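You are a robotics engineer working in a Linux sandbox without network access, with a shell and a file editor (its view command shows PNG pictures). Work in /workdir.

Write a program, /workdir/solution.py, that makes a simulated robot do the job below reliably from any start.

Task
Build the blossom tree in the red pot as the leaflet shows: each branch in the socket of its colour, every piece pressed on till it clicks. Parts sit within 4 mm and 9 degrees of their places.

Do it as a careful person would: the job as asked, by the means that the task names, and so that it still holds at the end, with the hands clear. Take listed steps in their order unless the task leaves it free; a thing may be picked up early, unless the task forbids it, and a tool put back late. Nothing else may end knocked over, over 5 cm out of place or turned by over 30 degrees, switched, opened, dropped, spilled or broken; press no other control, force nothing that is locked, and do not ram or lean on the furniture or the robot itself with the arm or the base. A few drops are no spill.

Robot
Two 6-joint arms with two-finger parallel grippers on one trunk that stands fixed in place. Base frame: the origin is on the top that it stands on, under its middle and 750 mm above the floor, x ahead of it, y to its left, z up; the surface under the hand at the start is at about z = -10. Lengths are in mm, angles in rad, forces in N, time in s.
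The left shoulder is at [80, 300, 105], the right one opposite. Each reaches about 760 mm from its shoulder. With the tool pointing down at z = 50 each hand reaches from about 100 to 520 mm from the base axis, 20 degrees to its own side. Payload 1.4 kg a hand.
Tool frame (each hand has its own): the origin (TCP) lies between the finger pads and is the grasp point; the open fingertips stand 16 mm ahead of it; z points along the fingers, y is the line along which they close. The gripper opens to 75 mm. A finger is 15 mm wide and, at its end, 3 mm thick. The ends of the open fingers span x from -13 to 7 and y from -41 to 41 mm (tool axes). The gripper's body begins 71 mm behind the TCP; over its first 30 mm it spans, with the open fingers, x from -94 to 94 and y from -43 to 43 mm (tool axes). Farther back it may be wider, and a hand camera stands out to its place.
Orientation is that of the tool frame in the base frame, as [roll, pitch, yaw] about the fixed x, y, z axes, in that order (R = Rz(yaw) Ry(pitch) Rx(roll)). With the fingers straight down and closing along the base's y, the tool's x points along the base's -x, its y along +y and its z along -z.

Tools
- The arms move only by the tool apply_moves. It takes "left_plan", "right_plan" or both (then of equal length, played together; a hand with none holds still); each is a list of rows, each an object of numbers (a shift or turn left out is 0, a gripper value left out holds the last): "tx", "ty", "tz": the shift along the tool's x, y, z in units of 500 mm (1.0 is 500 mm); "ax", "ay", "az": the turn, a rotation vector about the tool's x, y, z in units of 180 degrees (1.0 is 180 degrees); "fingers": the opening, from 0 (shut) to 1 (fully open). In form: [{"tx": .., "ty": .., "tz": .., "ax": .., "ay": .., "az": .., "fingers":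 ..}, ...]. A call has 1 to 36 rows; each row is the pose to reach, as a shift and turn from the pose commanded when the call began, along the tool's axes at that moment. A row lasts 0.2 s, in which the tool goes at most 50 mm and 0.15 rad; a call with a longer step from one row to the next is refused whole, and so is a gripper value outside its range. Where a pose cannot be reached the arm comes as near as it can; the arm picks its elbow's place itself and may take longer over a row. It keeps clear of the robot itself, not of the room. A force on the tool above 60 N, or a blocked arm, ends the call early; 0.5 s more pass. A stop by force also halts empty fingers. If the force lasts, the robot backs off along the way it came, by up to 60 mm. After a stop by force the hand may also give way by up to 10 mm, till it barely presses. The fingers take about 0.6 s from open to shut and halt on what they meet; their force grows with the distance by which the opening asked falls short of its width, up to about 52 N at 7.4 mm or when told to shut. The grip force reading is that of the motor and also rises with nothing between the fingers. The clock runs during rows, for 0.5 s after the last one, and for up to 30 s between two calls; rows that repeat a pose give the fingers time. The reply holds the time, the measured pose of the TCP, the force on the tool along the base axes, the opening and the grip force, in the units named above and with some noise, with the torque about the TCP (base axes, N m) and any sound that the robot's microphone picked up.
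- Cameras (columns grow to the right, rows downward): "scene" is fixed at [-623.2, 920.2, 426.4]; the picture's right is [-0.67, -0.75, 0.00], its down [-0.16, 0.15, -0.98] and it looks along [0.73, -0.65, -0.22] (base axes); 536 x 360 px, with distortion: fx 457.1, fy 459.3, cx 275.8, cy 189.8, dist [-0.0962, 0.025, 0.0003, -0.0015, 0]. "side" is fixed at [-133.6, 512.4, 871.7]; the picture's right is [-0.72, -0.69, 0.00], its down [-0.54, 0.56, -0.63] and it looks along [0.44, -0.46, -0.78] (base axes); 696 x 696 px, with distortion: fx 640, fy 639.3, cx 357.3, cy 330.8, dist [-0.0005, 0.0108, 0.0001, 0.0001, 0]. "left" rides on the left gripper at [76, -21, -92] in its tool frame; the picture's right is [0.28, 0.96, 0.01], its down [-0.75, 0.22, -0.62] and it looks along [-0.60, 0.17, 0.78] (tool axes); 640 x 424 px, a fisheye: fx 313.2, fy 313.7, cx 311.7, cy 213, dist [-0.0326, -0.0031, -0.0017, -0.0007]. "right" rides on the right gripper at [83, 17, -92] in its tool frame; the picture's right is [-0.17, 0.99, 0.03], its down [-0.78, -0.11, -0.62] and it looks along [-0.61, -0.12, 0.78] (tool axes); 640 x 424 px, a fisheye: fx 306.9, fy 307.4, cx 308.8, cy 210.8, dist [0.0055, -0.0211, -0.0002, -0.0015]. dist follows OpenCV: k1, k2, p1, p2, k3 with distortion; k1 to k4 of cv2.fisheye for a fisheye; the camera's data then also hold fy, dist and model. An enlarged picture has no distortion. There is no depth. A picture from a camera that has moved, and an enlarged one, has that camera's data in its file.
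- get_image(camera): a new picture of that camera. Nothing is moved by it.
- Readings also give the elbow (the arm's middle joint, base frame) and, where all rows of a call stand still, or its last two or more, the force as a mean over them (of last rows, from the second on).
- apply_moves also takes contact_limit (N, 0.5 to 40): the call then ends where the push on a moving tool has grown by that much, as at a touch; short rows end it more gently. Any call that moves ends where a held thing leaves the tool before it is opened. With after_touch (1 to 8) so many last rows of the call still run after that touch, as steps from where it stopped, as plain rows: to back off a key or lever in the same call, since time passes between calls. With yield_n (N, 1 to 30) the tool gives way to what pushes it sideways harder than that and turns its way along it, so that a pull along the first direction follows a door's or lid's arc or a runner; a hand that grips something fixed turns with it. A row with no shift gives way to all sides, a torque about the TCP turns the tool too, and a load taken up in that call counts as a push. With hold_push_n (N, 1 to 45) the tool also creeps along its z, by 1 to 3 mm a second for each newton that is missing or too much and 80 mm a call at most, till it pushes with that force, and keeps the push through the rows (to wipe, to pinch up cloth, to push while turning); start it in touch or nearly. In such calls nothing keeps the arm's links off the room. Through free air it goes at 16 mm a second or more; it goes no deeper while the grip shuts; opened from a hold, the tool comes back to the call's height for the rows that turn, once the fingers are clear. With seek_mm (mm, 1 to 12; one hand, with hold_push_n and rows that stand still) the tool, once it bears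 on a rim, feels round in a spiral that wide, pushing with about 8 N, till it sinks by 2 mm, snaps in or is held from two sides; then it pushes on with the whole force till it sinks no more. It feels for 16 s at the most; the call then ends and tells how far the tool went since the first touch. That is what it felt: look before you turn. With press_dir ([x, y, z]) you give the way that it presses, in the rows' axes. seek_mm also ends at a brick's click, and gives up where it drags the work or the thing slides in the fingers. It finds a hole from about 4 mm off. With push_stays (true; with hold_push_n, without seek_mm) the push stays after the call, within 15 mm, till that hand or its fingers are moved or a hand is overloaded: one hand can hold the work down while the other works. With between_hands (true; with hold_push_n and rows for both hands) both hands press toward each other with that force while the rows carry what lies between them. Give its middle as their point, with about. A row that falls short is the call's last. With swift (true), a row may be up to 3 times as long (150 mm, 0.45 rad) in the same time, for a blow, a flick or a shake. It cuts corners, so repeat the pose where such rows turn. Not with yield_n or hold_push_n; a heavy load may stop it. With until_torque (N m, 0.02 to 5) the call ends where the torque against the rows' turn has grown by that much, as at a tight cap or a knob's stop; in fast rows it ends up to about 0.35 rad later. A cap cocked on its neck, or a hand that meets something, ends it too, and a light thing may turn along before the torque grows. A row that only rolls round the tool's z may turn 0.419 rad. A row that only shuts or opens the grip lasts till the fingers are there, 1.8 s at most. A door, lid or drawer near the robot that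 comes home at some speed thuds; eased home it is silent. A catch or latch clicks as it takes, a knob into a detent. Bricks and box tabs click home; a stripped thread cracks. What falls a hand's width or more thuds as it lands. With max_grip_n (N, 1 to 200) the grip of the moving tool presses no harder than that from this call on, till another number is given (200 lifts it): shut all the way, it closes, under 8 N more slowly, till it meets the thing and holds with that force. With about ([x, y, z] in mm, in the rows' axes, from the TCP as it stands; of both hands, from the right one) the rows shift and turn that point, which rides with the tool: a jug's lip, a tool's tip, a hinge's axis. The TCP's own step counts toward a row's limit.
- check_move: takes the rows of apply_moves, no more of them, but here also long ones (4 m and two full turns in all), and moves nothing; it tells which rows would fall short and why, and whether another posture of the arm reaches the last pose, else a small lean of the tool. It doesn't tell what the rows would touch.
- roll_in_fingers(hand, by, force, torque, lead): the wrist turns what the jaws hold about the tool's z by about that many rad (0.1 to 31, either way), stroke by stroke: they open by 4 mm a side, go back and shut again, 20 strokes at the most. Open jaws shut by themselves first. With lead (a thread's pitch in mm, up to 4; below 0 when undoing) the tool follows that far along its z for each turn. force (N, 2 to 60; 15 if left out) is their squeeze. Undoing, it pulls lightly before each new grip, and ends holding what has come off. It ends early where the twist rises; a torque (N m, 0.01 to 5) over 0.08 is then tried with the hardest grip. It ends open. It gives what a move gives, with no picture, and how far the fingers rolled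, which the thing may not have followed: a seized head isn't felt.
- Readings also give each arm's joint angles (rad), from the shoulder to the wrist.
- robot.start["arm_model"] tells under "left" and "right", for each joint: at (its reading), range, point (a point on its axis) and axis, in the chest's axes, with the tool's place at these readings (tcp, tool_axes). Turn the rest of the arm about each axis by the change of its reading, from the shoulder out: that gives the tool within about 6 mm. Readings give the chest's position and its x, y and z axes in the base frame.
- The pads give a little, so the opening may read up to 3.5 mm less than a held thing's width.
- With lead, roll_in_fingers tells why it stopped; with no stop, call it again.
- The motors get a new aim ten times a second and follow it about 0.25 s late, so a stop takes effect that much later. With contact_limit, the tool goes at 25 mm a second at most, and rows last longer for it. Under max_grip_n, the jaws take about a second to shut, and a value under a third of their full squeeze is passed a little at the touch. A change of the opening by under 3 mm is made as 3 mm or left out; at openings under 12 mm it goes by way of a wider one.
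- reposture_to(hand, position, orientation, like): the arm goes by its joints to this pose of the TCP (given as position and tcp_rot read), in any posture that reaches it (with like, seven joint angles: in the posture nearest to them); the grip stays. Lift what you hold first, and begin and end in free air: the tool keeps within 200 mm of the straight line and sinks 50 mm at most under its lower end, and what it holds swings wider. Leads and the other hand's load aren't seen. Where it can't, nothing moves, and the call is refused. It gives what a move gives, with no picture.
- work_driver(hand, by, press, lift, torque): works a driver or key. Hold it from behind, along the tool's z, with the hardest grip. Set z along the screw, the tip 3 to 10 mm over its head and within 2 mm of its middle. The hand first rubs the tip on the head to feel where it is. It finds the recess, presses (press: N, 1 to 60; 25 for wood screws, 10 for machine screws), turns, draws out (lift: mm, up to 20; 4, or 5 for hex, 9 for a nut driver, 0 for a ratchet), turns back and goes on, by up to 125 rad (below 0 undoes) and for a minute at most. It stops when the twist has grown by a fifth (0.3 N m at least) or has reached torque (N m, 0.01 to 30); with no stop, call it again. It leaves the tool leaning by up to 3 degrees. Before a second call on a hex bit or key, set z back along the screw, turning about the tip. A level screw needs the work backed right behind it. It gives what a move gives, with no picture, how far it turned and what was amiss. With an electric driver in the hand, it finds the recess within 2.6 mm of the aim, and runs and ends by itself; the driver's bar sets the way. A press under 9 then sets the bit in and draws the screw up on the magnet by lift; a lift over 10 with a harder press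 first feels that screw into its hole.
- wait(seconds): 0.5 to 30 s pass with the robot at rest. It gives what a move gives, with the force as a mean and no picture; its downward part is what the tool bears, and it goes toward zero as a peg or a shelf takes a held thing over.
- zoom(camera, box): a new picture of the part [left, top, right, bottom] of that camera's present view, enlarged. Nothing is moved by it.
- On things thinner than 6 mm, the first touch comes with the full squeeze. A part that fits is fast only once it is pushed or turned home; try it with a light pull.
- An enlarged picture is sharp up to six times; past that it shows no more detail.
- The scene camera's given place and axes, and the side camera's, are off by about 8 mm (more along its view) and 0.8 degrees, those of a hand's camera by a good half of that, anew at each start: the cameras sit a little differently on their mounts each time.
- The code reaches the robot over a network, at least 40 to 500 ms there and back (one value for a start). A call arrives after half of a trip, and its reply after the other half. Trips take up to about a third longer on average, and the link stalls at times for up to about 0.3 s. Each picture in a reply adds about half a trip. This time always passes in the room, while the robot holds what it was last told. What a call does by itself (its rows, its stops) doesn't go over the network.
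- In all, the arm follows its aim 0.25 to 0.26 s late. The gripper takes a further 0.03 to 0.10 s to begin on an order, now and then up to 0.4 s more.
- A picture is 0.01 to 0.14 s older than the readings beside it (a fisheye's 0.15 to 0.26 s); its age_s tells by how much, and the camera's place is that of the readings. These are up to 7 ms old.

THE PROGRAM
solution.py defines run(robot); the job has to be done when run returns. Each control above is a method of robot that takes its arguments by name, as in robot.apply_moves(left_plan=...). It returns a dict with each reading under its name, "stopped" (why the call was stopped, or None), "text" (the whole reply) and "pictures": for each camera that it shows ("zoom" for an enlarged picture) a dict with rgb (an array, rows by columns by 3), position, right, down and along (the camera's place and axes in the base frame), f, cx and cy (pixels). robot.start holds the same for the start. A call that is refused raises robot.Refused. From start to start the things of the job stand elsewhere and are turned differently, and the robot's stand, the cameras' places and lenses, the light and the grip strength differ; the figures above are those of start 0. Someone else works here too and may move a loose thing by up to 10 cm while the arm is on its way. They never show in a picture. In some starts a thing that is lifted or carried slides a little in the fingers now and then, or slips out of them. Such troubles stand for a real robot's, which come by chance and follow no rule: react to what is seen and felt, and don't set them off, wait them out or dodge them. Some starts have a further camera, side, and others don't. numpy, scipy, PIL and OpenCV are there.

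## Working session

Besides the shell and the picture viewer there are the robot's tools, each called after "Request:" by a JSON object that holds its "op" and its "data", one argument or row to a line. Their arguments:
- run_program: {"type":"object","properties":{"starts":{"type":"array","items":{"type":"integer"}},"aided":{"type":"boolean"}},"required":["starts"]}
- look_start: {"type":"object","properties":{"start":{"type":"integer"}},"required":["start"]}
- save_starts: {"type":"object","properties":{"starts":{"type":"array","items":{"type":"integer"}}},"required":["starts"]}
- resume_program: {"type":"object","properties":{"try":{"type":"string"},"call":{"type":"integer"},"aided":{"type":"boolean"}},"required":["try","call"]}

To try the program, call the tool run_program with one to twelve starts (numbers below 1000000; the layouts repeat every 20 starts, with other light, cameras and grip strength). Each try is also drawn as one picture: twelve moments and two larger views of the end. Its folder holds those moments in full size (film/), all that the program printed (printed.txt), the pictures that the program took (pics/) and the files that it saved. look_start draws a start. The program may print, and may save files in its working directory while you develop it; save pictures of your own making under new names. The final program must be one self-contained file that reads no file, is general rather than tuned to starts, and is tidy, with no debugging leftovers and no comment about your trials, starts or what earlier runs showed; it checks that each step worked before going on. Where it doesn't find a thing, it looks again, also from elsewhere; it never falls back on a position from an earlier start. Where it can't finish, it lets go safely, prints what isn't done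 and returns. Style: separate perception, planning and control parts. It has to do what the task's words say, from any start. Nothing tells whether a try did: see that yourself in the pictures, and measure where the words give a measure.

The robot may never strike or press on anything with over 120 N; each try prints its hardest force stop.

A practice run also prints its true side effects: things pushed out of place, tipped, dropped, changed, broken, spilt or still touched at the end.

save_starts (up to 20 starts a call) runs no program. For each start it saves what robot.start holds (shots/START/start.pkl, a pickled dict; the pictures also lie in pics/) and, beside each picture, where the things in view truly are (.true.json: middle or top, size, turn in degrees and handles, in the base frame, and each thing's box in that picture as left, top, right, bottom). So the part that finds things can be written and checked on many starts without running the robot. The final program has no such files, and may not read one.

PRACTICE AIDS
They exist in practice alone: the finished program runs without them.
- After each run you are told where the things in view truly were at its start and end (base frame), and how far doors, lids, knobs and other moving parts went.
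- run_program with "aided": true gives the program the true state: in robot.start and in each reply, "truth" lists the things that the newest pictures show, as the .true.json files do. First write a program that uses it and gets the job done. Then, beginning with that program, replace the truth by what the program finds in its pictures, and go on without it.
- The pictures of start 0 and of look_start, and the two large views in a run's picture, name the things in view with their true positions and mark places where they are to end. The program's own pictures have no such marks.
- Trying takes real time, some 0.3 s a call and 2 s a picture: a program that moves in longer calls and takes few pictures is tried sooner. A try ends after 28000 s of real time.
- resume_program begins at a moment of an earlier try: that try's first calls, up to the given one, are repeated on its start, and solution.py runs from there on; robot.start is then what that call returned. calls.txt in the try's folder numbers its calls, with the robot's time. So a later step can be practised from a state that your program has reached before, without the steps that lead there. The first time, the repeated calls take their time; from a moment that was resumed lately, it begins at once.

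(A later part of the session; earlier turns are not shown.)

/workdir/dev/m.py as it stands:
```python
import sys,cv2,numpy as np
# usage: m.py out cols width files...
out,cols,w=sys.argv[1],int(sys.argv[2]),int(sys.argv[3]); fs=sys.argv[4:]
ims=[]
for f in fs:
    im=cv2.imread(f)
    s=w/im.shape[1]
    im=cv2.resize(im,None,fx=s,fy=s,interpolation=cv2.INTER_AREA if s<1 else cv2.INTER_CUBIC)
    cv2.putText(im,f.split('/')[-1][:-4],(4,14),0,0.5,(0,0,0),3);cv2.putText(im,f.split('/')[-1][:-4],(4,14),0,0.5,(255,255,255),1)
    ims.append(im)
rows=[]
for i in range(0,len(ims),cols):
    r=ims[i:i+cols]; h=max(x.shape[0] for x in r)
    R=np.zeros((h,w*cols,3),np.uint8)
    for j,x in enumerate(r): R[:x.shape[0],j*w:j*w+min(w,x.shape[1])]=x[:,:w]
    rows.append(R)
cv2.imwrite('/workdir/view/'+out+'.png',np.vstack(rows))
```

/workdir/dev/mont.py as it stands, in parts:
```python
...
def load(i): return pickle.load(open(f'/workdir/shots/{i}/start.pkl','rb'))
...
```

Request:
{"op": "run_program", "data": {
  "starts": [5],
  "aided": true
}}

```text
start 5: the program ran to its end; ended at 2 s after 6 calls; force stops 0; side effects: none; picture: runs/003_start5/film.png
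truly, at the start (base frame, mm): tree trunk middle [344.0, 76.0, 78.0], turned -92.0 degrees; red banded branch middle [220.0, 358.0, 34.0], turned -64.0 degrees; blue banded branch middle [312.0, 224.0, 34.0], turned 63.0 degrees; white banded branch middle [316.0, 363.0, 34.0], turned -140.0 degrees; green banded branch middle [217.0, 234.0, 34.0], turned 136.0 degrees; yellow blossom middle [215.0, -177.0, 14.0], turned -107.0 degrees; yellow blossom middle [186.0, -374.0, 14.0], turned -85.0 degrees; yellow blossom middle [211.0, -311.0, 14.0], turned -88.0 degrees; yellow blossom middle [276.0, -419.0, 14.0], turned -76.0 degrees; green leaf sprig middle [295.0, -345.0, 14.0], turned -101.0 degrees; yellow blossom middle [270.0, -191.0, 14.0], turned -85.0 degrees; yellow blossom middle [243.0, -385.0, 14.0], turned -90.0 degrees; green leaf sprig middle [268.0, -300.0, 14.0], turned -98.0 degrees; yellow blossom middle [333.0, -194.0, 14.0], turned -90.0 degrees; yellow blossom middle [208.0, -417.0, 14.0], turned -81.0 degrees; green leaf sprig middle [208.0, -255.0, 14.0], turned -96.0 degrees
truly, at the end (base frame, mm): tree trunk middle [344.0, 76.0, 78.0], turned -92.0 degrees; red banded branch middle [220.0, 358.0, 34.0], turned -64.0 degrees; blue banded branch middle [312.0, 224.0, 34.0], turned 63.0 degrees; white banded branch middle [316.0, 363.0, 34.0], turned -140.0 degrees; green banded branch middle [217.0, 234.0, 34.0], turned 136.0 degrees; yellow blossom middle [215.0, -177.0, 14.0], turned -107.0 degrees; yellow blossom middle [186.0, -374.0, 14.0], turned -85.0 degrees; yellow blossom middle [211.0, -311.0, 14.0], turned -88.0 degrees; yellow blossom middle [276.0, -419.0, 14.0], turned -76.0 degrees; green leaf sprig middle [295.0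, -345.0, 14.0], turned -101.0 degrees; yellow blossom middle [270.0, -191.0, 14.0], turned -85.0 degrees; yellow blossom middle [243.0, -385.0, 14.0], turned -90.0 degrees; green leaf sprig middle [268.0, -300.0, 14.0], turned -98.0 degrees; yellow blossom middle [333.0, -194.0, 14.0], turned -90.0 degrees; yellow blossom middle [208.0, -417.0, 14.0], turned -81.0 degrees; green leaf sprig middle [208.0, -255.0, 14.0], turned -96.0 degrees
```

```bash
cd /workdir; ls runs/003_start5; cat > dev/leaf.py <<'E'
import pickle,json,cv2,numpy as np
Z=pickle.load(open('runs/003_start5/z.pkl','rb'))
j=json.load(open('runs/002_start5/pics/001_zoom.json'))
K=lambda p:np.array([[p['f'],0,p['cx']],[0,p['f'],p['cy']],[0,0,1]])
j2=json.load(open('runs/002_start5/pics/002_zoom.json'))
c=[np.linalg.inv(K(j))@[*p,1] for p in [(15,343),(532,18),(686,422)]]+[np.linalg.inv(K(j2))@[47,521,1]]
c=np.float32([p[:2] for p in c])
W,H=1600,1250
Hm=cv2.getPerspectiveTransform(c,np.float32([[0,0],[W,0],[W,H],[0,H]]))
out=np.zeros((H,W,3),np.uint8)
for z in Z:
    w=cv2.warpPerspective(z['rgb'],Hm@np.linalg.inv(K(z)),(W,H),flags=cv2.INTER_CUBIC)
    m=cv2.erode(cv2.warpPerspective(np.ones((696,696),np.uint8),Hm@np.linalg.inv(K(z)),(W,H)),np.ones((7,7)))
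    out[m>0]=w[m>0]
cv2.imwrite('view/leaf.png',out[...,::-1])
E
python3 dev/leaf.py
```

```text
calls.txt
film
film.png
pics
printed.txt
solution.py
z.pkl
```

View /workdir/view/leaf.png

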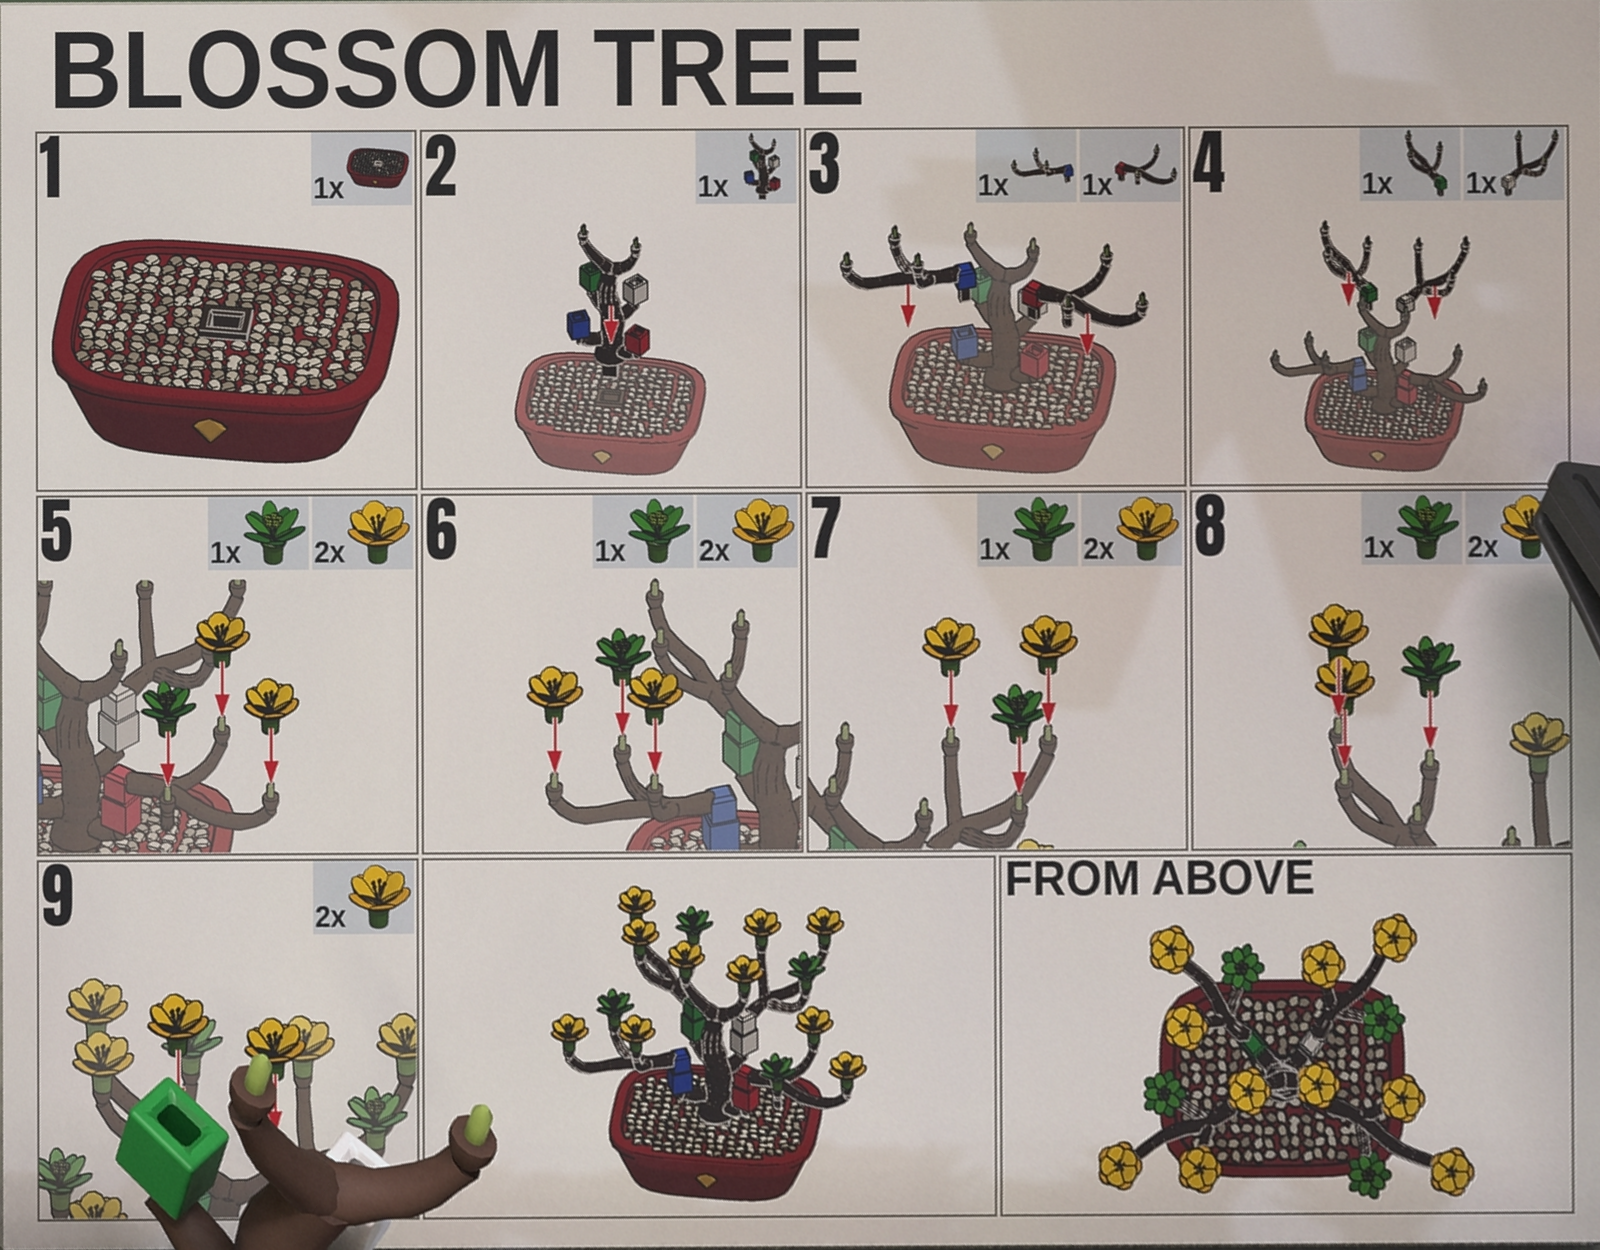

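```bash
cd /workdir; cat > dev/kin0.py <<'E'
import pickle,numpy as np
from scipy.spatial.transform import Rotation as Rot
np.set_printoptions(precision=3,suppress=True,linewidth=170)
def screw(p,a,t):
    R=Rot.from_rotvec(np.array(a)*t).as_matrix();T=np.eye(4);T[:3,:3]=R;T[:3,3]=p-R@p;return T
for side in('left','right'):
    P=[];A=[];TT=[]
    for i in range(20):
        s=pickle.load(open(f'shots/{i}/start.pkl','rb'));m=s['arm_model'][side]
        q0=np.array([0,0,0,np.pi/2,0,np.pi/2,0])
        T=np.eye(4);ps=[];as_=[]
        for j in range(7):
            p=np.array(m['point'][j]);a=np.array(m['axis'][j])
            ps.append(T[:3,:3]@p+T[:3,3]);as_.append(T[:3,:3]@a)
            T=T@screw(p,a,q0[j]-m['at'][j])
        E=np.eye(4);E[:3,:3]=np.array(m['tool_axes']).T;E[:3,3]=m['tcp']
        P.append(ps);A.append(as_);TT.append(T@E)
        c=s['pictures'][side];R=Rot.from_euler('xyz',s[side+'_tcp_rot']).as_matrix()
        print(side,i,R.T@(c['position']-s[side+'_position']),R.T@c['along'],R.T@c['right'],c['cx'],c['cy']) if i<6 else 0
    print(np.hstack([np.mean(P,0),np.std(P,0),np.mean(A,0),np.std(A,0)]));print(np.mean(TT,0),np.std(TT,0).max())
E
python3 dev/kin0.py
```

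```text
left 0 [ 76.276 -19.927 -92.761] [-0.601  0.171  0.781] [0.282 0.96  0.006] 311.7 213.0
left 1 [ 82.424 -17.69  -94.15 ] [-0.613  0.09   0.785] [ 0.114  0.993 -0.025] 318.4 200.5
left 2 [ 82.48  -20.6   -96.744] [-0.636  0.072  0.768] [0.124 0.992 0.01 ] 328.7 204.5
left 3 [ 79.381 -18.364 -94.789] [-0.634  0.142  0.76 ] [ 0.18   0.983 -0.034] 322.1 210.9
left 4 [ 84.164 -12.092 -97.031] [-0.624  0.099  0.775] [ 0.136  0.991 -0.017] 317.9 202.3
left 5 [ 80.708 -11.288 -93.181] [-0.63   0.173  0.757] [ 0.194  0.979 -0.062] 319.9 209.3
[[ 60.    300.    -40.9     0.      0.      0.      0.      0.     -1.      0.      0.      0.   ]
 [ 80.001 299.948   0.      0.      0.017   0.     -0.      1.      0.      0.      0.      0.   ]
 [ 80.001 299.948   0.      0.      0.017   0.      0.      0.      0.      0.      0.      0.   ]
 [ 79.975 299.979 264.039   0.032   0.03    0.025  -0.      1.      0.      0.      0.      0.   ]
 [324.971 299.978 324.033   0.027   0.035   0.041  -0.      1.      0.      0.      0.      0.   ]
 [398.96  300.004 363.539   0.06    0.037   0.045  -0.     -0.      1.      0.      0.      0.   ]
 [434.255 300.004 324.051   0.056   0.036   0.046  -1.     -0.     -0.      0.      0.      0.   ]]
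[[  0.     -0.      1.    565.277]
 [ -0.      1.      0.    300.008]
 [ -1.     -0.      0.    280.055]
 [  0.      0.      0.      1.   ]] 0.051015760205510706
right 0 [ 82.889  16.675 -91.117] [-0.608 -0.125  0.784] [-0.167  0.986  0.027] 308.8 210.8
right 1 [ 78.434  20.286 -94.892] [-0.64  -0.13   0.757] [-0.233  0.972 -0.03 ] 315.5 201.3
right 2 [ 74.735  14.484 -90.061] [-0.677 -0.088  0.731] [-0.182  0.982 -0.05 ] 323.3 208.3
right 3 [ 81.472  13.003 -91.115] [-0.689 -0.175  0.703] [-0.243  0.97   0.004] 322.4 220.1
right 4 [ 76.264  21.481 -90.25 ] [-0.704 -0.141  0.696] [-0.194  0.981  0.004] 314.4 210.8
right 5 [ 80.936  18.55  -90.404] [-0.581 -0.108  0.807] [-0.266  0.962 -0.063] 329.8 217.6
[[  60.    -300.     -40.9      0.       0.       0.       0.       0.       1.       0.       0.       0.   ]
 [  80.001 -299.947    0.       0.       0.019    0.      -0.       1.       0.       0.       0.       0.   ]
 [  80.001 -299.947    0.       0.       0.019    0.       0.       0.       0.       0.       0.       0.   ]
 [  79.986 -299.969  264.024    0.034    0.029    0.024   -0.       1.       0.       0.       0.       0.   ]
 [ 324.989 -299.979  324.024    0.038    0.031    0.036   -0.       1.       0.       0.       0.       0.   ]
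 [ 398.983 -299.995  363.532    0.045    0.035    0.059    0.      -0.      -1.       0.       0.       0.   ]
 [ 434.296 -299.994  324.026    0.058    0.033    0.045    1.       0.       0.       0.       0.       0.   ]]
[[   0.      -0.       1.     565.3  ]
 [   0.       1.       0.    -299.983]
 [  -1.       0.       0.     280.027]
 [   0.       0.       0.       1.   ]] 0.06176854479615801
```

```bash
cd /workdir; cat > dev/lib0.py <<'E'
import numpy as np, cv2, pickle, time
from scipy.spatial.transform import Rotation as Rot
np.set_printoptions(precision=2,suppress=True,linewidth=170)
def rv(v): return cv2.Rodrigues(np.asarray(v,float))[0]
def logr(R): return Rot.from_matrix(R).as_rotvec()
def pose(R=np.eye(3),p=(0,0,0)):
    T=np.eye(4);T[:3,:3]=R;T[:3,3]=p;return T
def inv(T): return pose(T[:3,:3].T,-T[:3,:3].T@T[:3,3])
def app(T,p): return np.asarray(p)@T[:3,:3].T+T[:3,3]
def rz(a): return rv([0,0,a])
AX=np.array([[0,0,1],[0,1,0],[0,1,0],[0,1,0],[0,0,1],[1,0,0.]])
PT=np.array([[0,0,0],[20,0,0],[20,0,264],[265,0,324],[339,0,324],[339,0,324.]])
T0=pose(np.array([[0,0,1],[0,1,0],[-1,0,0.]]),[505.3,0,280])
BASE={'left':np.array([60,300,105.1]),'right':np.array([60,-300,105.1])}
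LO=np.array([-2.58,-1.535,0.035-np.pi/2,-1.535,-1.535,-2.059]);HI=np.array([2.58,2.059,3.054-np.pi/2,1.535,1.535,2.059])
def toq(side,j):
    s=1 if side=='right' else -1
    return np.array([s*j[0],j[1],j[3]-np.pi/2,j[4],-s*(j[5]-np.pi/2),s*j[6]])
def fk(side,q,full=False):
    T=pose(p=BASE[side]);ps=[];ax=[];Ts=[]
    for i in range(6):
        ps.append(app(T,PT[i]));ax.append(T[:3,:3]@AX[i])
        R=rv(AX[i]*q[i]);T=T@pose(R,PT[i]-R@PT[i]);Ts.append(T)
    T=T@T0
    if not full: return T
    ps=np.array(ps);ax=np.array(ax)
    J=np.vstack([np.cross(ax,T[:3,3]-ps).T,ax.T])
    return T,J,ps,ax,Ts
def ik(side,T):
    R=T[:3,:3];w=T[:3,3]-BASE[side]+R@[-44,0,-166.3]
    q1=np.arctan2(w[1],w[0])
    M=rz(-q1)@R@T0[:3,:3].T   # Ry(a) Rz(b) Rx(c)
    b=np.arcsin(np.clip(M[1,0],-1,1));a=np.arctan2(-M[2,0],M[0,0]);c=np.arctan2(-M[1,2],M[1,1])
    r=np.hypot(w[0],w[1])-74*np.cos(a)-20;z=w[2]+74*np.sin(a)
    L1,L2=264,np.hypot(245,60);d=np.hypot(r,z)
    if d>L1+L2-0.5 or d<30: return None
    e1=np.arctan2(z,r)+np.arccos((L1*L1+d*d-L2*L2)/(2*L1*d))
    e2=np.arctan2(z-L1*np.sin(e1),r-L1*np.cos(e1))
    q2=np.pi/2-e1;q3=np.arctan2(60,245)-e2-q2
    return np.array([q1,q2,q3,a-q2-q3,b,c])
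def margin(q): return -1 if q is None else min((q-LO).min(),(HI-q).min(),q[2]+1.33)
def tool(az,tilt,roll=0):
    """approach azimuth, tilt from straight down"""
    return rz(az)@rv([roll,0,0])@rv([0,-tilt,0])@np.diag([-1.,1,-1])
def campose(p): return pose(np.array([p['right'],p['down'],p['along']]).T,p['position'])
def ortho(T):
    u,_,v=np.linalg.svd(T[:3,:3]);return pose(u@v,T[:3,3])
def proj(p,X):
    X=np.asarray(X,float);x,y,z=X[...,0],X[...,1],X[...,2]
    if p.get('model')=='fisheye':
        r=np.hypot(x,y)+1e-12;t=np.arctan2(r,z);k=p['dist'];t2=t*t
        s=t*(1+t2*(k[0]+t2*(k[1]+t2*(k[2]+t2*k[3]))))/r;u,v=x*s,y*s
    else:
        u,v=x/z,y/z
        if 'dist' in p:
            k1,k2,p1,p2,k3=p['dist'];r2=u*u+v*v;s=1+r2*(k1+r2*(k2+r2*k3))
            u,v=u*s+2*p1*u*v+p2*(r2+2*u*u),v*s+p1*(r2+2*v*v)+2*p2*u*v
    return np.stack([p['f']*u+p['cx'],p.get('fy',p['f'])*v+p['cy']],-1)
def unproj(p,uv):
    uv=np.asarray(uv,float);u=(uv[...,0]-p['cx'])/p['f'];v=(uv[...,1]-p['cy'])/p.get('fy',p['f'])
    if p.get('model')=='fisheye':
        d=np.hypot(u,v)+1e-12;t=d.copy();k=p['dist']
        for _ in range(12):
            t2=t*t;t=d/(1+t2*(k[0]+t2*(k[1]+t2*(k[2]+t2*k[3]))))
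        return np.stack([u/d*np.sin(t),v/d*np.sin(t),np.cos(t)],-1)
    if 'dist' in p:
        k1,k2,p1,p2,k3=p['dist'];a,b=u,v
        for _ in range(12):
            r2=a*a+b*b;s=1+r2*(k1+r2*(k2+r2*k3))
            a,b=(u-2*p1*a*b-p2*(r2+2*a*a))/s,(v-p1*(r2+2*b*b)-2*p2*a*b)/s
        u,v=a,b
    X=np.stack([u,v,np.ones_like(u)],-1);return X/np.linalg.norm(X,axis=-1,keepdims=True)
class Bot:
    def __init__(s,robot):
        s.r=robot;s.last=robot.start;s.cmd={h:s.meas(h) for h in BASE};s.log=[];s.pics=[]
        s.cam={}
        for h in BASE:
            p=robot.start['pictures'].get(h) or robot.get_image(camera=h)['pictures'][h]
            s.cam[h]=ortho(inv(s.meas(h))@campose(p));setattr(s,'lens_'+h,p)
    def meas(s,h): return pose(Rot.from_euler('xyz',s.last[h+'_tcp_rot']).as_matrix(),s.last[h+'_position'])
    def q(s,h): return toq(h,s.last[h+'_joint angles'])
    def rows(s,h,Ts,fingers=None):
        out=[]
        for T in Ts:
            D=inv(s.cmd[h])@T;a=logr(D[:3,:3])/np.pi;t=D[:3,3]/500
            r=dict(tx=t[0],ty=t[1],tz=t[2],ax=a[0],ay=a[1],az=a[2])
            if fingers is not None: r['fingers']=fingers
            out.append({k:float(v) for k,v in r.items()})
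        return out
    def play(s,h,Ts,fingers=None,**kw):
        for i in range(0,len(Ts),36):
            c=Ts[i:i+36]
            s.last=s.r.apply_moves(**{h+'_plan':s.rows(h,c,fingers)},**kw)
            s.cmd[h]=c[-1]
            s.log.append(dict(h=h,cmd=c[-1],kw=kw,**{k:v for k,v in s.last.items() if k!='pictures'}))
            if s.last['stopped']:
                print('STOP',s.last['stopped']);s.cmd[h]=s.meas(h);return False
        return True
    def line(s,h,T,step=25,rstep=0.12,hold=0,**kw):
        A=s.cmd[h];w=logr(T[:3,:3]@A[:3,:3].T);d=T[:3,3]-A[:3,3]
        n=max(1,int(np.ceil(max(np.linalg.norm(d)/step,np.linalg.norm(w)/rstep))))
        return s.play(h,[pose(rv(w*i/n)@A[:3,:3],A[:3,3]+d*i/n) for i in range(1,n+1)]+[T]*hold,**kw)
    def joint(s,h,T,hold=1,**kw):
        a,b=ik(h,s.cmd[h]),ik(h,T)
        assert margin(b)>0,('unreachable',T,b)
        n=1
        while True:
            Ts=[fk(h,a+(b-a)*i/n) for i in range(n+1)]
            if all(np.linalg.norm(x[:3,3]-y[:3,3])<35 and np.linalg.norm(logr(x[:3,:3].T@y[:3,:3]))<.13 for x,y in zip(Ts,Ts[1:])):break
            n+=1
        return s.play(h,Ts[1:]+[T]*hold,**kw)
    def keep(s,p,cam,r,tag):
        p=dict(p,cam=cam,tag=tag,truth=r.get('truth'),read={k:v for k,v in s.last.items() if k not in('pictures','truth','text')},cmd=dict(s.cmd))
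        s.pics.append(p);return p
    def pic(s,cam,tag=None):
        r=s.r.get_image(camera=cam);return s.keep(r['pictures'][cam],cam,r,tag)
    def zoombox(s,cam,box,tag=None):
        r=s.r.zoom(camera=cam,box=[float(x) for x in box]);return s.keep(r['pictures']['zoom'],cam,r,tag)
    def zoom(s,cam,X,size,tag=None):
        if cam in BASE: L=getattr(s,'lens_'+cam);C=s.meas(cam)@s.cam[cam]
        else:
            if not hasattr(s,'lens_'+cam): setattr(s,'lens_'+cam,s.r.start['pictures'].get(cam) or s.r.get_image(camera=cam)['pictures'][cam])
            L=getattr(s,'lens_'+cam);C=campose(L)
        x=app(inv(C),X);u=proj(L,x);r=size/2*L['f']/np.linalg.norm(x);H,W=L['rgb'].shape[:2]
        u=np.clip(u,[r,r],[W-r,H-r])
        return s.zoombox(cam,[u[0]-r,u[1]-r,u[0]+r,u[1]+r],tag)
    def save(s): pickle.dump(dict(log=s.log,pics=s.pics,start=s.r.start),open('data.pkl','wb'))
    def show(s,h,msg=''):
        M=s.meas(h);C=s.cmd[h];L=s.last
        print(msg,'t',L['time'],'p',M[:3,3],'m-c',M[:3,3]-C[:3,3],np.degrees(logr(M[:3,:3]@C[:3,:3].T)),'F',L[h+'_contact_force'],'op',L[h+'_opening'],L[h+'_gripper_force'],{k:v for k,v in L.items() if not k.startswith(('left_','right_','chest','truth','text','time','pictures','left joints','right joints')) and v})
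def truth(r,name): return [t for t in r['truth'] if name in t['name']]
E
cat > dev/t1.py <<'E'
from lib0 import *
s=pickle.load(open('/workdir/shots/0/start.pkl','rb'))
for h in BASE:
    q=toq(h,s[h+'_joint angles']);T=fk(h,q);print(T[:3,3],s[h+'_position'],q,ik(h,T))
for tilt in (0,15,25,35,45,60,75,90):
    o=[]
    for z in (15,60,110,160,200,240,280):
        rs=[r for r in range(100,800,5) if margin(ik('left',pose(tool(0,np.radians(tilt)),[60+r,300,z])))>0.08]
        o.append(f'{z}:{rs[0]}-{rs[-1]}' if rs else f'{z}:-')
    print(tilt,o)
E
cd dev; python3 t1.py
```

```text
[398.72 296.93 113.18] [398.8, 296.8, 113.4] [-0.01  0.44 -0.24  1.38 -0.   -0.01] [-0.01  0.44 -0.24  1.38 -0.   -0.01]
[ 396.77 -296.7   121.87] [396.5, -296.7, 122.0] [ 0.01  0.45 -0.28  1.43  0.    0.01] [ 0.01  0.45 -0.28  1.43  0.    0.01]
0 ['15:100-460', '60:100-430', '110:100-380', '160:220-230', '200:-', '240:-', '280:-']
15 ['15:100-530', '60:100-515', '110:100-485', '160:110-440', '200:175-375', '240:-', '280:-']
25 ['15:100-575', '60:100-560', '110:100-535', '160:100-505', '200:120-470', '240:180-410', '280:-']
35 ['15:100-620', '60:100-605', '110:100-580', '160:100-555', '200:100-525', '240:125-490', '280:180-440']
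45 ['15:140-660', '60:120-650', '110:100-630', '160:100-605', '200:100-580', '240:100-550', '280:120-510']
60 ['15:290-715', '60:185-705', '110:160-695', '160:125-675', '200:125-655', '240:125-630', '280:125-595']
75 ['15:345-755', '60:330-750', '110:220-740', '160:200-730', '200:170-715', '240:150-695', '280:150-670']
90 ['15:535-770', '60:470-775', '110:355-770', '160:300-765', '200:230-755', '240:205-740', '280:170-725']
```

```bash
cd /workdir; cat > dev/explore.py <<'E'
from lib0 import *
SPH=np.array([[-3,38,10,10],[-3,-38,10,10],[-15,38,-30,25],[-15,-38,-30,25],[-44,0,-90,60],[-44,0,-150,40],[-44,0,-240,45],[85,0,-100,40],[30,0,-115,25],[-90,0,-166,40]],float)
def clear(T,trunk,yaw):
    P=app(T,SPH[:,:3]);r=SPH[:,3]
    L=(P-[trunk[0],trunk[1],0])@rz(yaw)
    d=[P[:,2]-np.where(L[:,1]>60,75,50)-r]
    d.append(np.maximum(np.hypot(L[:,0],L[:,1])-50,L[:,2]-170)-r)
    d.append(np.maximum.reduce([(50+0.35*L[:,2]-L[:,0])*.9,L[:,1]-60,-400-L[:,1],L[:,2]-270])-r)
    d.append(np.hypot(P[:,0],P[:,1])-70-r)
    d.append(600-P[:,0]-r)
    return np.min(d)
def path_ok(h,A,B,trunk,yaw):
    a,b=ik(h,A),ik(h,B)
    return all(clear(fk(h,a+(b-a)*t),trunk,yaw)>10 for t in np.linspace(0,1,25))
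def sample(b,h,target,trunk,yaw,rng,dist=(130,260)):
    L=getattr(b,'lens_'+h)
    for _ in range(200000):
        R=tool(rng.uniform(-np.pi,np.pi),rng.uniform(-.2,.9),rng.normal(0,.2))
        ray=unproj(L,[rng.uniform(200,440),rng.uniform(80,150)])*rng.uniform(*dist)
        T=pose(R,target-R@app(b.cam[h],ray))
        q=ik(h,T)
        if margin(q)>.1 and abs(q[0])<1.4 and abs(q[4])<1.0 and clear(T,trunk,yaw)>15 and path_ok(h,b.cmd[h],T,trunk,yaw): return T
E
cat > solution.py <<'E'
import sys; sys.path.insert(0,'/workdir/dev')
from explore import *
def run(robot):
    b=Bot(robot);rng=np.random.default_rng(1)
    tr=truth(robot.start,'trunk')[0];trunk=np.array(tr['centre']);yaw=np.radians(tr['yaw']+90)
    home=dict(b.cmd)
    tg={'trunk':trunk+[0,0,10],'pot':trunk+rz(yaw)@[-120,-50,-40]}
    for c in('red','blue','white','green'): tg[c]=np.array(truth(robot.start,c+' banded')[0]['centre'])
    tg['board']=np.array([340,-240,10.])
    try:
        for h,names in(('left',['red','white','blue','green']*5+['trunk']*6+['pot']*4),('right',['board']*5+['pot']*5+['trunk']*5)):
            for n in names:
                T=sample(b,h,tg[n],trunk,yaw,rng,(170,300) if n in('trunk','board') else (130,240))
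                if T is None: print('none',n);continue
                b.joint(h,T,hold=2);b.show(h,n)
                b.pic(h,n);b.zoom(h,tg[n],170 if n in('trunk','pot') else 130,n)
            while not path_ok(h,b.cmd[h],home[h],trunk,yaw):
                b.joint(h,sample(b,h,tg['pot'],trunk,yaw,rng))
            b.joint(h,home[h],hold=2);b.show(h,'home')
    finally: b.save()
E
```

```text
(no output)
```

Request:
{"op": "run_program", "data": {
  "starts": [0],
  "aided": true
}}

```text
start 0: the program ran to its end; ended at 985 s after 399 calls; force stops 0; side effects: none; picture: runs/004_start0/film.png
truly, at the start (base frame, mm): tree trunk middle [414.0, 143.0, 73.0], turned -88.0 degrees; red banded branch middle [276.0, 419.0, 30.0], turned -60.0 degrees; blue banded branch middle [373.0, 289.0, 30.0], turned 67.0 degrees; white banded branch middle [369.0, 429.0, 30.0], turned -136.0 degrees; green banded branch middle [280.0, 294.0, 30.0], turned 140.0 degrees; yellow blossom middle [305.0, -120.0, 11.0], turned -82.0 degrees; yellow blossom middle [405.0, -253.0, 11.0], turned -94.0 degrees; yellow blossom middle [298.0, -240.0, 11.0], turned -99.0 degrees; yellow blossom middle [371.0, -357.0, 11.0], turned -71.0 degrees; green leaf sprig middle [280.0, -304.0, 11.0], turned -97.0 degrees; yellow blossom middle [414.0, -118.0, 11.0], turned -102.0 degrees; yellow blossom middle [305.0, -185.0, 11.0], turned -88.0 degrees; green leaf sprig middle [330.0, -307.0, 11.0], turned -79.0 degrees; yellow blossom middle [342.0, -247.0, 11.0], turned -94.0 degrees; yellow blossom middle [426.0, -294.0, 11.0], turned -78.0 degrees; green leaf sprig middle [352.0, -183.0, 11.0], turned -91.0 degrees
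truly, at the end (base frame, mm): tree trunk middle [414.0, 143.0, 73.0], turned -88.0 degrees; red banded branch middle [276.0, 419.0, 30.0], turned -60.0 degrees; blue banded branch middle [373.0, 289.0, 30.0], turned 67.0 degrees; white banded branch middle [369.0, 429.0, 30.0], turned -136.0 degrees; green banded branch middle [280.0, 294.0, 30.0], turned 140.0 degrees; yellow blossom middle [305.0, -120.0, 11.0], turned -82.0 degrees; yellow blossom middle [405.0, -253.0, 11.0], turned -94.0 degrees; yellow blossom middle [298.0, -240.0, 11.0], turned -99.0 degrees; yellow blossom middle [371.0, -357.0, 11.0], turned -71.0 degrees; green leaf sprig middle [280.0, -304.0, 11.0], turned -97.0 degrees; yellow blossom middle [414.0, -118.0, 11.0], turned -102.0 degrees; yellow blossom middle [305.0, -185.0, 11.0], turned -88.0 degrees; green leaf sprig middle [330.0, -307.0, 11.0], turned -79.0 degrees; yellow blossom middle [342.0, -247.0, 11.0], turned -94.0 degrees; yellow blossom middle [426.0, -294.0, 11.0], turned -78.0 degrees; green leaf sprig middle [352.0, -183.0, 11.0], turned -91.0 degrees
m-c [-1.11  0.7   0.99] [-0.31  0.13 -0.41] F [-0.6, 2.0, -0.3] op 75.0 0.1 {}
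home t 925.1 p [397.6 295.8 113.3] m-c [-1.2 -1.  -0.1] [-0.29 -0.69  0.  ] F [-3.1, -1.0, -1.0] op 75.0 0.0 {}
board t 927.7 p [ 261.8 -208.4  176.5] m-c [-0.14 -0.45 -0.83] [-0.23  0.24 -0.73] F [1.8, -0.2, 1.1] op 75.0 0.1 {}
board t 930.9 p [ 378.5 -302.3   95.2] m-c [-2.12  0.54  1.59] [-0.34 -0.04 -0.25] F [-1.5, 0.6, -0.6] op 75.0 0.1 {}
board t 934.1 p [ 235.6 -302.3  148.1] m-c [14.66  6.67 14.61] [-4.51 11.6   6.72] F [0.4, -1.7, 1.4] op 75.0 0.0 {'right hand out of reach, approached as far as the arm can': "row 9 (row 9: the arm would meet the robot's body; short by 11.0 mm and 0.122 rad)"}
board t 938.5 p [ 291.8 -229.1  144.3] m-c [-2.6   6.36  0.04] [-7.21  6.73  1.09] F [-2.1, -0.7, -0.9] op 75.0 0.2 {'right hand out of reach, approached as far as the arm can': 'row 14 (row 14: joint 4 at its end (1 is at the shoulder); short by 3.0 mm and 0.035 rad)'}
board t 941.3 p [ 354.7 -264.2   95.1] m-c [-6.38  0.89 -1.03] [-7.5   6.49  1.15] F [0.3, 0.6, 0.3] op 75.0 0.1 {}
pot t 946.7 p [259.   84.6  84.4] m-c [-14.06   0.35 -34.77] [-6.7   7.18  1.47] F [0.0, -1.5, -0.4] op 75.0 0.1 {}
pot t 949.8 p [247.3  62.4 107.3] m-c [-10.05   2.09 -34.33] [-7.44  7.11  0.85] F [0.2, 0.7, 0.0] op 75.0 0.0 {}
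pot t 955.2 p [249.1  47.3 104.8] m-c [-10.89   1.96 -31.34] [-7.58  6.84  1.1 ] F [1.1, 2.2, 0.6] op 75.0 0.1 {}
pot t 962.0 p [269.4 100.2  83.7] m-c [-13.64  -0.15 -36.29] [-6.84  7.16  1.25] F [1.1, -0.3, 0.8] op 75.0 0.2 {}
pot t 965.3 p [275.6  22.8  78.6] m-c [-13.25   0.03 -31.8 ] [-7.42  6.78  0.87] F [0.2, 2.9, 0.9] op 75.0 0.1 {}
trunk t 969.4 p [353.3  62.5 117. ] m-c [-11.4    5.75 -44.09] [-7.22  6.91  1.25] F [-2.0, -0.8, -0.7] op 75.0 0.1 {}
trunk t 971.8 p [312.1  32.3 148.1] m-c [ -4.69   9.44 -37.64] [-7.49  6.88  0.99] F [-1.1, 0.8, -1.2] op 75.0 0.1 {}
trunk t 976.1 p [309.4 119.5 187.6] m-c [ -1.23  12.89 -43.82] [-6.58  6.85  1.26] F [-0.9, -2.7, -0.9] op 75.0 0.1 {}
trunk t 979.2 p [405.6  46.3 152.7] m-c [ -4.86  13.73 -50.54] [-7.64  7.15  1.11] F [0.4, 1.2, 0.2] op 75.0 0.0 {}
trunk t 981.5 p [387.1  17.5 147.3] m-c [ -5.14  12.78 -43.3 ] [-7.31  6.94  1.34] F [4.1, 3.6, 1.6] op 75.0 0.1 {}
home t 985.2 p [ 396.6 -282.6  116.4] m-c [ 0.1 14.1 -5.6] [-6.53  4.95  3.03] F [0.5, 1.1, 0.7] op 75.0 0.0 {'right hand out of reach, approached as far as the arm can': 'row 11 (row 11: joint 4 at its end (1 is at the shoulder); short by 9.0 mm and 0.035 rad)'}
```

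```bash
cd /workdir; cut -c1-260 runs/004_start0/printed.txt | head -32; ls runs/004_start0/pics | wc -l; python3 dev/m.py a 4 400 $(ls runs/004_start0/pics/*_left.png | sed -n '2,5p;22,25p;28,31p') $(ls runs/004_start0/pics/*_zoom.png | sed -n '1,4p;21,24p')
```

```text
red t 2.5 p [265.6 428.3 136.6] m-c [0.02 0.49 1.04] [ 0.06  0.43 -0.07] F [1.4, 0.7, -0.2] op 75.0 0.1 {}
white t 5.4 p [296.7 400.4 132.7] m-c [0.26 0.25 0.33] [-0.46  0.12 -0.27] F [1.5, 1.3, 1.2] op 75.0 0.1 {}
blue t 8.3 p [279.  267.  141.5] m-c [-1.79  0.28 -0.6 ] [-0.45  0.   -0.23] F [-1.1, 0.8, -0.1] op 75.0 0.0 {}
green t 14.5 p [262.9 313.8 117.2] m-c [0.07 0.81 0.48] [0.18 0.21 0.02] F [1.6, -0.3, 1.3] op 75.0 0.1 {}
red t 21.2 p [307.2 340.  141.8] m-c [-0.4   0.38  0.08] [-0.07  0.34 -0.33] F [0.1, -0.1, 1.2] op 75.0 0.1 {}
white t 24.8 p [371.9 357.5 131.1] m-c [-0.27 -0.09  1.07] [ 0.35  0.02 -0.43] F [-1.4, -0.3, 0.0] op 75.0 0.0 {}
blue t 31.0 p [326.5 285.8 141.2] m-c [0.37 0.59 0.06] [0.19 0.18 0.09] F [0.8, -1.0, 2.0] op 75.0 0.1 {}
green t 34.6 p [331.7 379.2 124.6] m-c [ 0.31 -0.63  0.66] [-0.04 -0.28  0.22] F [-1.0, -1.6, -1.8] op 75.0 0.0 {}
red t 39.2 p [209.  447.6 117. ] m-c [ 0.39 -0.52 -0.02] [-0.16  0.07 -0.64] F [0.1, 0.6, 0.4] op 75.0 0.1 {}
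white t 42.3 p [356.4 453.2 138. ] m-c [ 0.07 -0.12  0.92] [-0.08 -0.56  0.02] F [-0.6, -0.1, -0.7] op 75.0 0.0 {}
blue t 46.5 p [395.5 330.2 114. ] m-c [-0.64  1.59 -1.07] [ 0.28  0.4  -0.41] F [0.5, 0.6, 0.1] op 75.0 0.0 {}
green t 50.2 p [278.6 239.5 135.7] m-c [ 0.72 -0.28  1.04] [-0.33  0.    0.33] F [1.6, -0.1, 0.8] op 75.0 0.0 {}
red t 53.5 p [268.9 369.  114.6] m-c [ 0.46 -1.59  0.13] [-0.2   0.34 -0.62] F [1.5, -1.1, 1.0] op 75.0 0.1 {}
white t 57.6 p [394.3 477.4 118.3] m-c [-0.49  0.16  0.88] [ 0.51  0.08 -0.55] F [-1.9, -1.2, 0.0] op 75.0 0.1 {}
blue t 61.8 p [411.9 280.9 109.9] m-c [-0.24  0.32 -0.75] [-0.35  0.43  0.27] F [1.7, 0.2, 0.6] op 75.0 0.0 {}
green t 66.4 p [213.8 280.8 144.1] m-c [0.97 0.89 1.13] [ 0.19 -0.23  0.33] F [1.3, -0.1, 1.0] op 75.0 0.0 {}
red t 71.0 p [308.8 352.3 127.7] m-c [-2.37 -1.76 -0.56] [-0.31  0.38 -0.73] F [-1.4, -1.2, -1.0] op 75.0 0.1 {}
white t 75.2 p [305.5 402.  159.1] m-c [-0.73  0.21 -0.21] [0.3  0.37 0.23] F [-1.0, -2.5, -1.5] op 75.0 0.1 {}
blue t 78.8 p [313.7 328.2 144.3] m-c [-0.9   0.26 -0.35] [-0.45  0.05 -0.33] F [-1.0, 0.8, -1.6] op 75.0 0.1 {}
green t 81.7 p [258.9 217.9 116.8] m-c [-0.67  0.06  0.5 ] [ 0.05  0.37 -0.04] F [0.4, 0.5, 1.0] op 75.0 0.1 {}
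trunk t 85.4 p [298.5 236.6 167.6] m-c [-1.59  0.47 -1.11] [0.18 0.33 0.19] F [-0.3, -0.5, -1.2] op 75.0 0.0 {}
trunk t 88.7 p [328.5 143.1 186.3] m-c [-0.16  2.06 -0.23] [-0.59  0.03 -0.32] F [-0.4, 1.1, -1.1] op 75.0 0.2 {}
trunk t 92.0 p [386.  100.7 210.2] m-c [-0.58  1.5   0.29] [ 0.15 -0.39 -0.49] F [-2.1, 1.2, -2.4] op 75.0 0.1 {}
trunk t 96.8 p [316.6 131.6 195.8] m-c [ 0.57 -1.39  0.29] [-0.61  0.22  0.3 ] F [2.1, -0.9, 1.5] op 75.0 0.2 {}
trunk t 100.0 p [298.9 158.5 201.7] m-c [ 1.13 -1.22  0.59] [-0.04 -0.46  0.12] F [-0.1, -1.6, 1.3] op 75.0 0.1 {}
trunk t 104.4 p [340.7 181.3 202.5] m-c [-0.3   0.21 -0.76] [ 0.6   0.35 -0.51] F [0.2, -0.8, 0.7] op 75.0 0.1 {}
pot t 107.3 p [281.3 185.9 117.4] m-c [0.25 0.24 0.82] [ 0.63  0.1  -0.  ] F [1.0, -0.9, 1.1] op 75.0 0.0 {}
pot t 109.9 p [263.  103.3 118.7] m-c [ 0.86  1.53 -0.03] [ 0.04 -0.18  0.79] F [-0.4, 0.5, -0.5] op 75.0 0.0 {}
pot t 113.6 p [280.4 146.3  87.3] m-c [-0.82  1.01 -0.06] [ 0.18  0.6  -0.11] F [2.0, -0.9, 1.4] op 75.0 0.2 {}
pot t 117.0 p [322.4  40.5 100.3] m-c [-1.11  0.7   0.99] [-0.31  0.13 -0.41] F [-0.6, 2.0, -0.3] op 75.0 0.1 {}
home t 925.1 p [397.6 295.8 113.3] m-c [-1.2 -1.  -0.1] [-0.29 -0.69  0.  ] F [-3.1, -1.0, -1.0] op 75.0 0.0 {}
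board t 927.7 p [ 261.8 -208.4  176.5] m-c [-0.14 -0.45 -0.83] [-0.23  0.24 -0.73] F [1.8, -0.2, 1.1] op 75.0 0.1 {}
188
```

View /workdir/view/a.png

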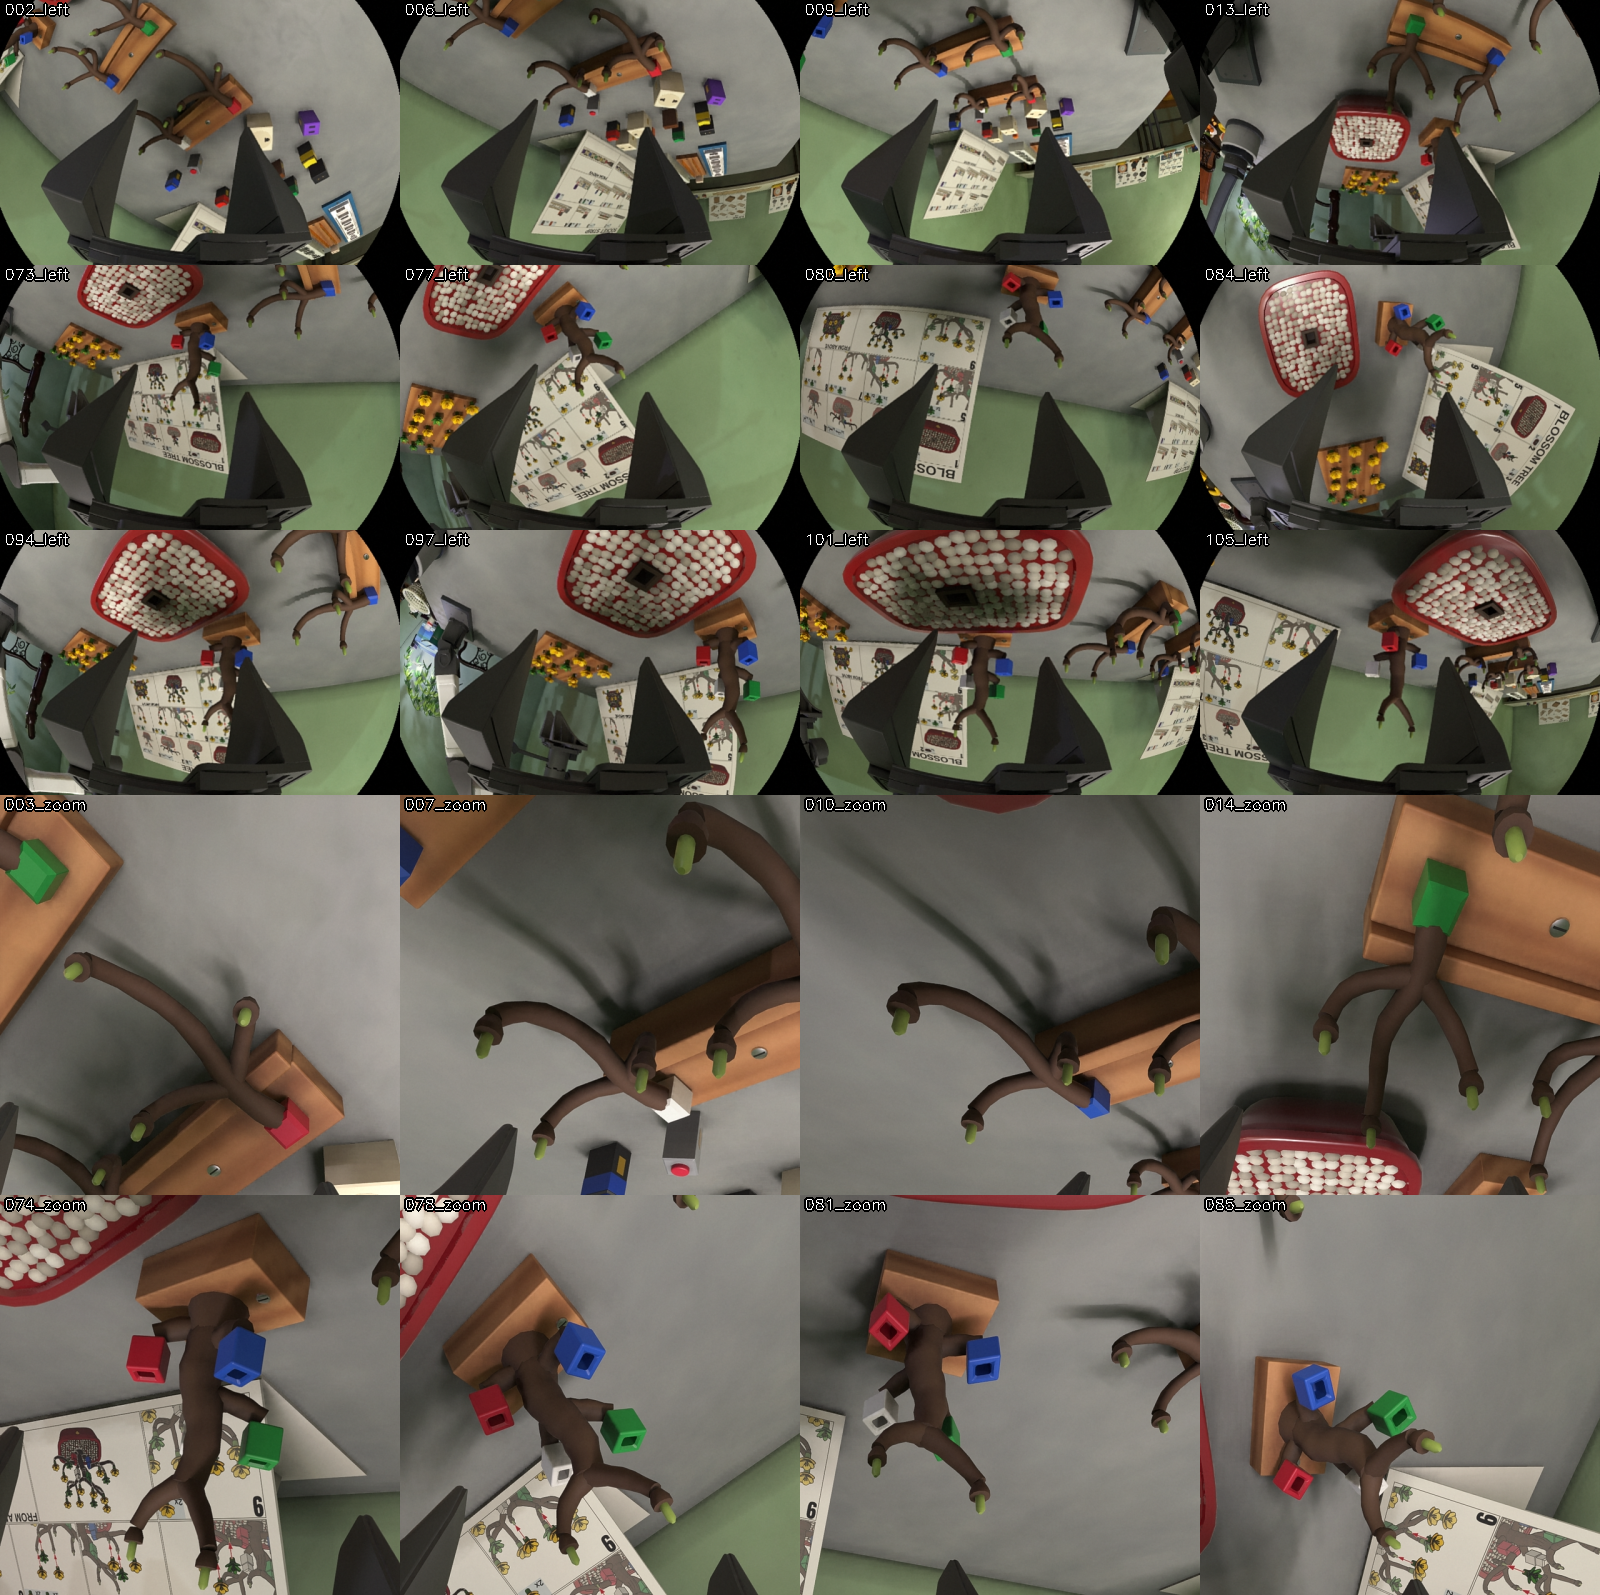

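```bash
cd /workdir/dev; cat > t2.py <<'E'
from lib0 import *
D=pickle.load(open('../runs/004_start0/data.pkl','rb'));P=D['pics']
for p in P[:4]: print({k:v for k,v in p.items() if k in('position','right','along','f','cx','cy')},p['rgb'].shape)
def pins(p):
    im=cv2.GaussianBlur(p['rgb'].astype(np.float32),(0,0),.7)+4
    R,G,B=im[...,0],im[...,1],im[...,2]
    m=((G/B>1.7)&(G/R>.93)&(G/R<1.35)&(G>45)).astype(np.uint8)
    n,l,st,c=cv2.connectedComponentsWithStats(m)
    return [c[i] for i in range(1,n) if 4<st[i,4]<400]
ims=[]
for k in (0,6,8,14,20,44):
    p=P[k];im=p['rgb'][...,::-1].copy()
    im=cv2.resize(im,None,fx=1.25,fy=1.25)
    for i,c in enumerate(pins(p)):
        cv2.putText(im,str(i),(int(c[0]*1.25)+4,int(c[1]*1.25)),0,.45,(255,255,0),1)
    cv2.putText(im,str(k),(5,20),0,.7,(255,255,255),2)
    ims.append(im[:400])
cv2.imwrite('../view/a.png',np.vstack([np.hstack(ims[i:i+2]) for i in (0,2,4)]))
E
python3 t2.py
```

```text
{'position': array([197.8, 378.8, 225. ]), 'right': array([-0.75,  0.63, -0.2 ]), 'along': array([ 0.53,  0.39, -0.75]), 'f': 313.2, 'cx': 311.7, 'cy': 213.0} (424, 640, 3)
{'position': array([197.8, 378.8, 225. ]), 'right': array([-0.75,  0.63, -0.2 ]), 'along': array([ 0.53,  0.39, -0.75]), 'f': 851.6, 'cx': 285.7, 'cy': 646.8} (640, 640, 3)
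{'position': array([228.8, 306.9, 172. ]), 'right': array([-0.84,  0.51, -0.2 ]), 'along': array([ 0.54,  0.76, -0.35]), 'f': 313.2, 'cx': 311.7, 'cy': 213.0} (424, 640, 3)
{'position': array([228.8, 306.9, 172. ]), 'right': array([-0.84,  0.51, -0.2 ]), 'along': array([ 0.54,  0.76, -0.35]), 'f': 897.4, 'cx': 457.7, 'cy': 690.4} (640, 640, 3)
```

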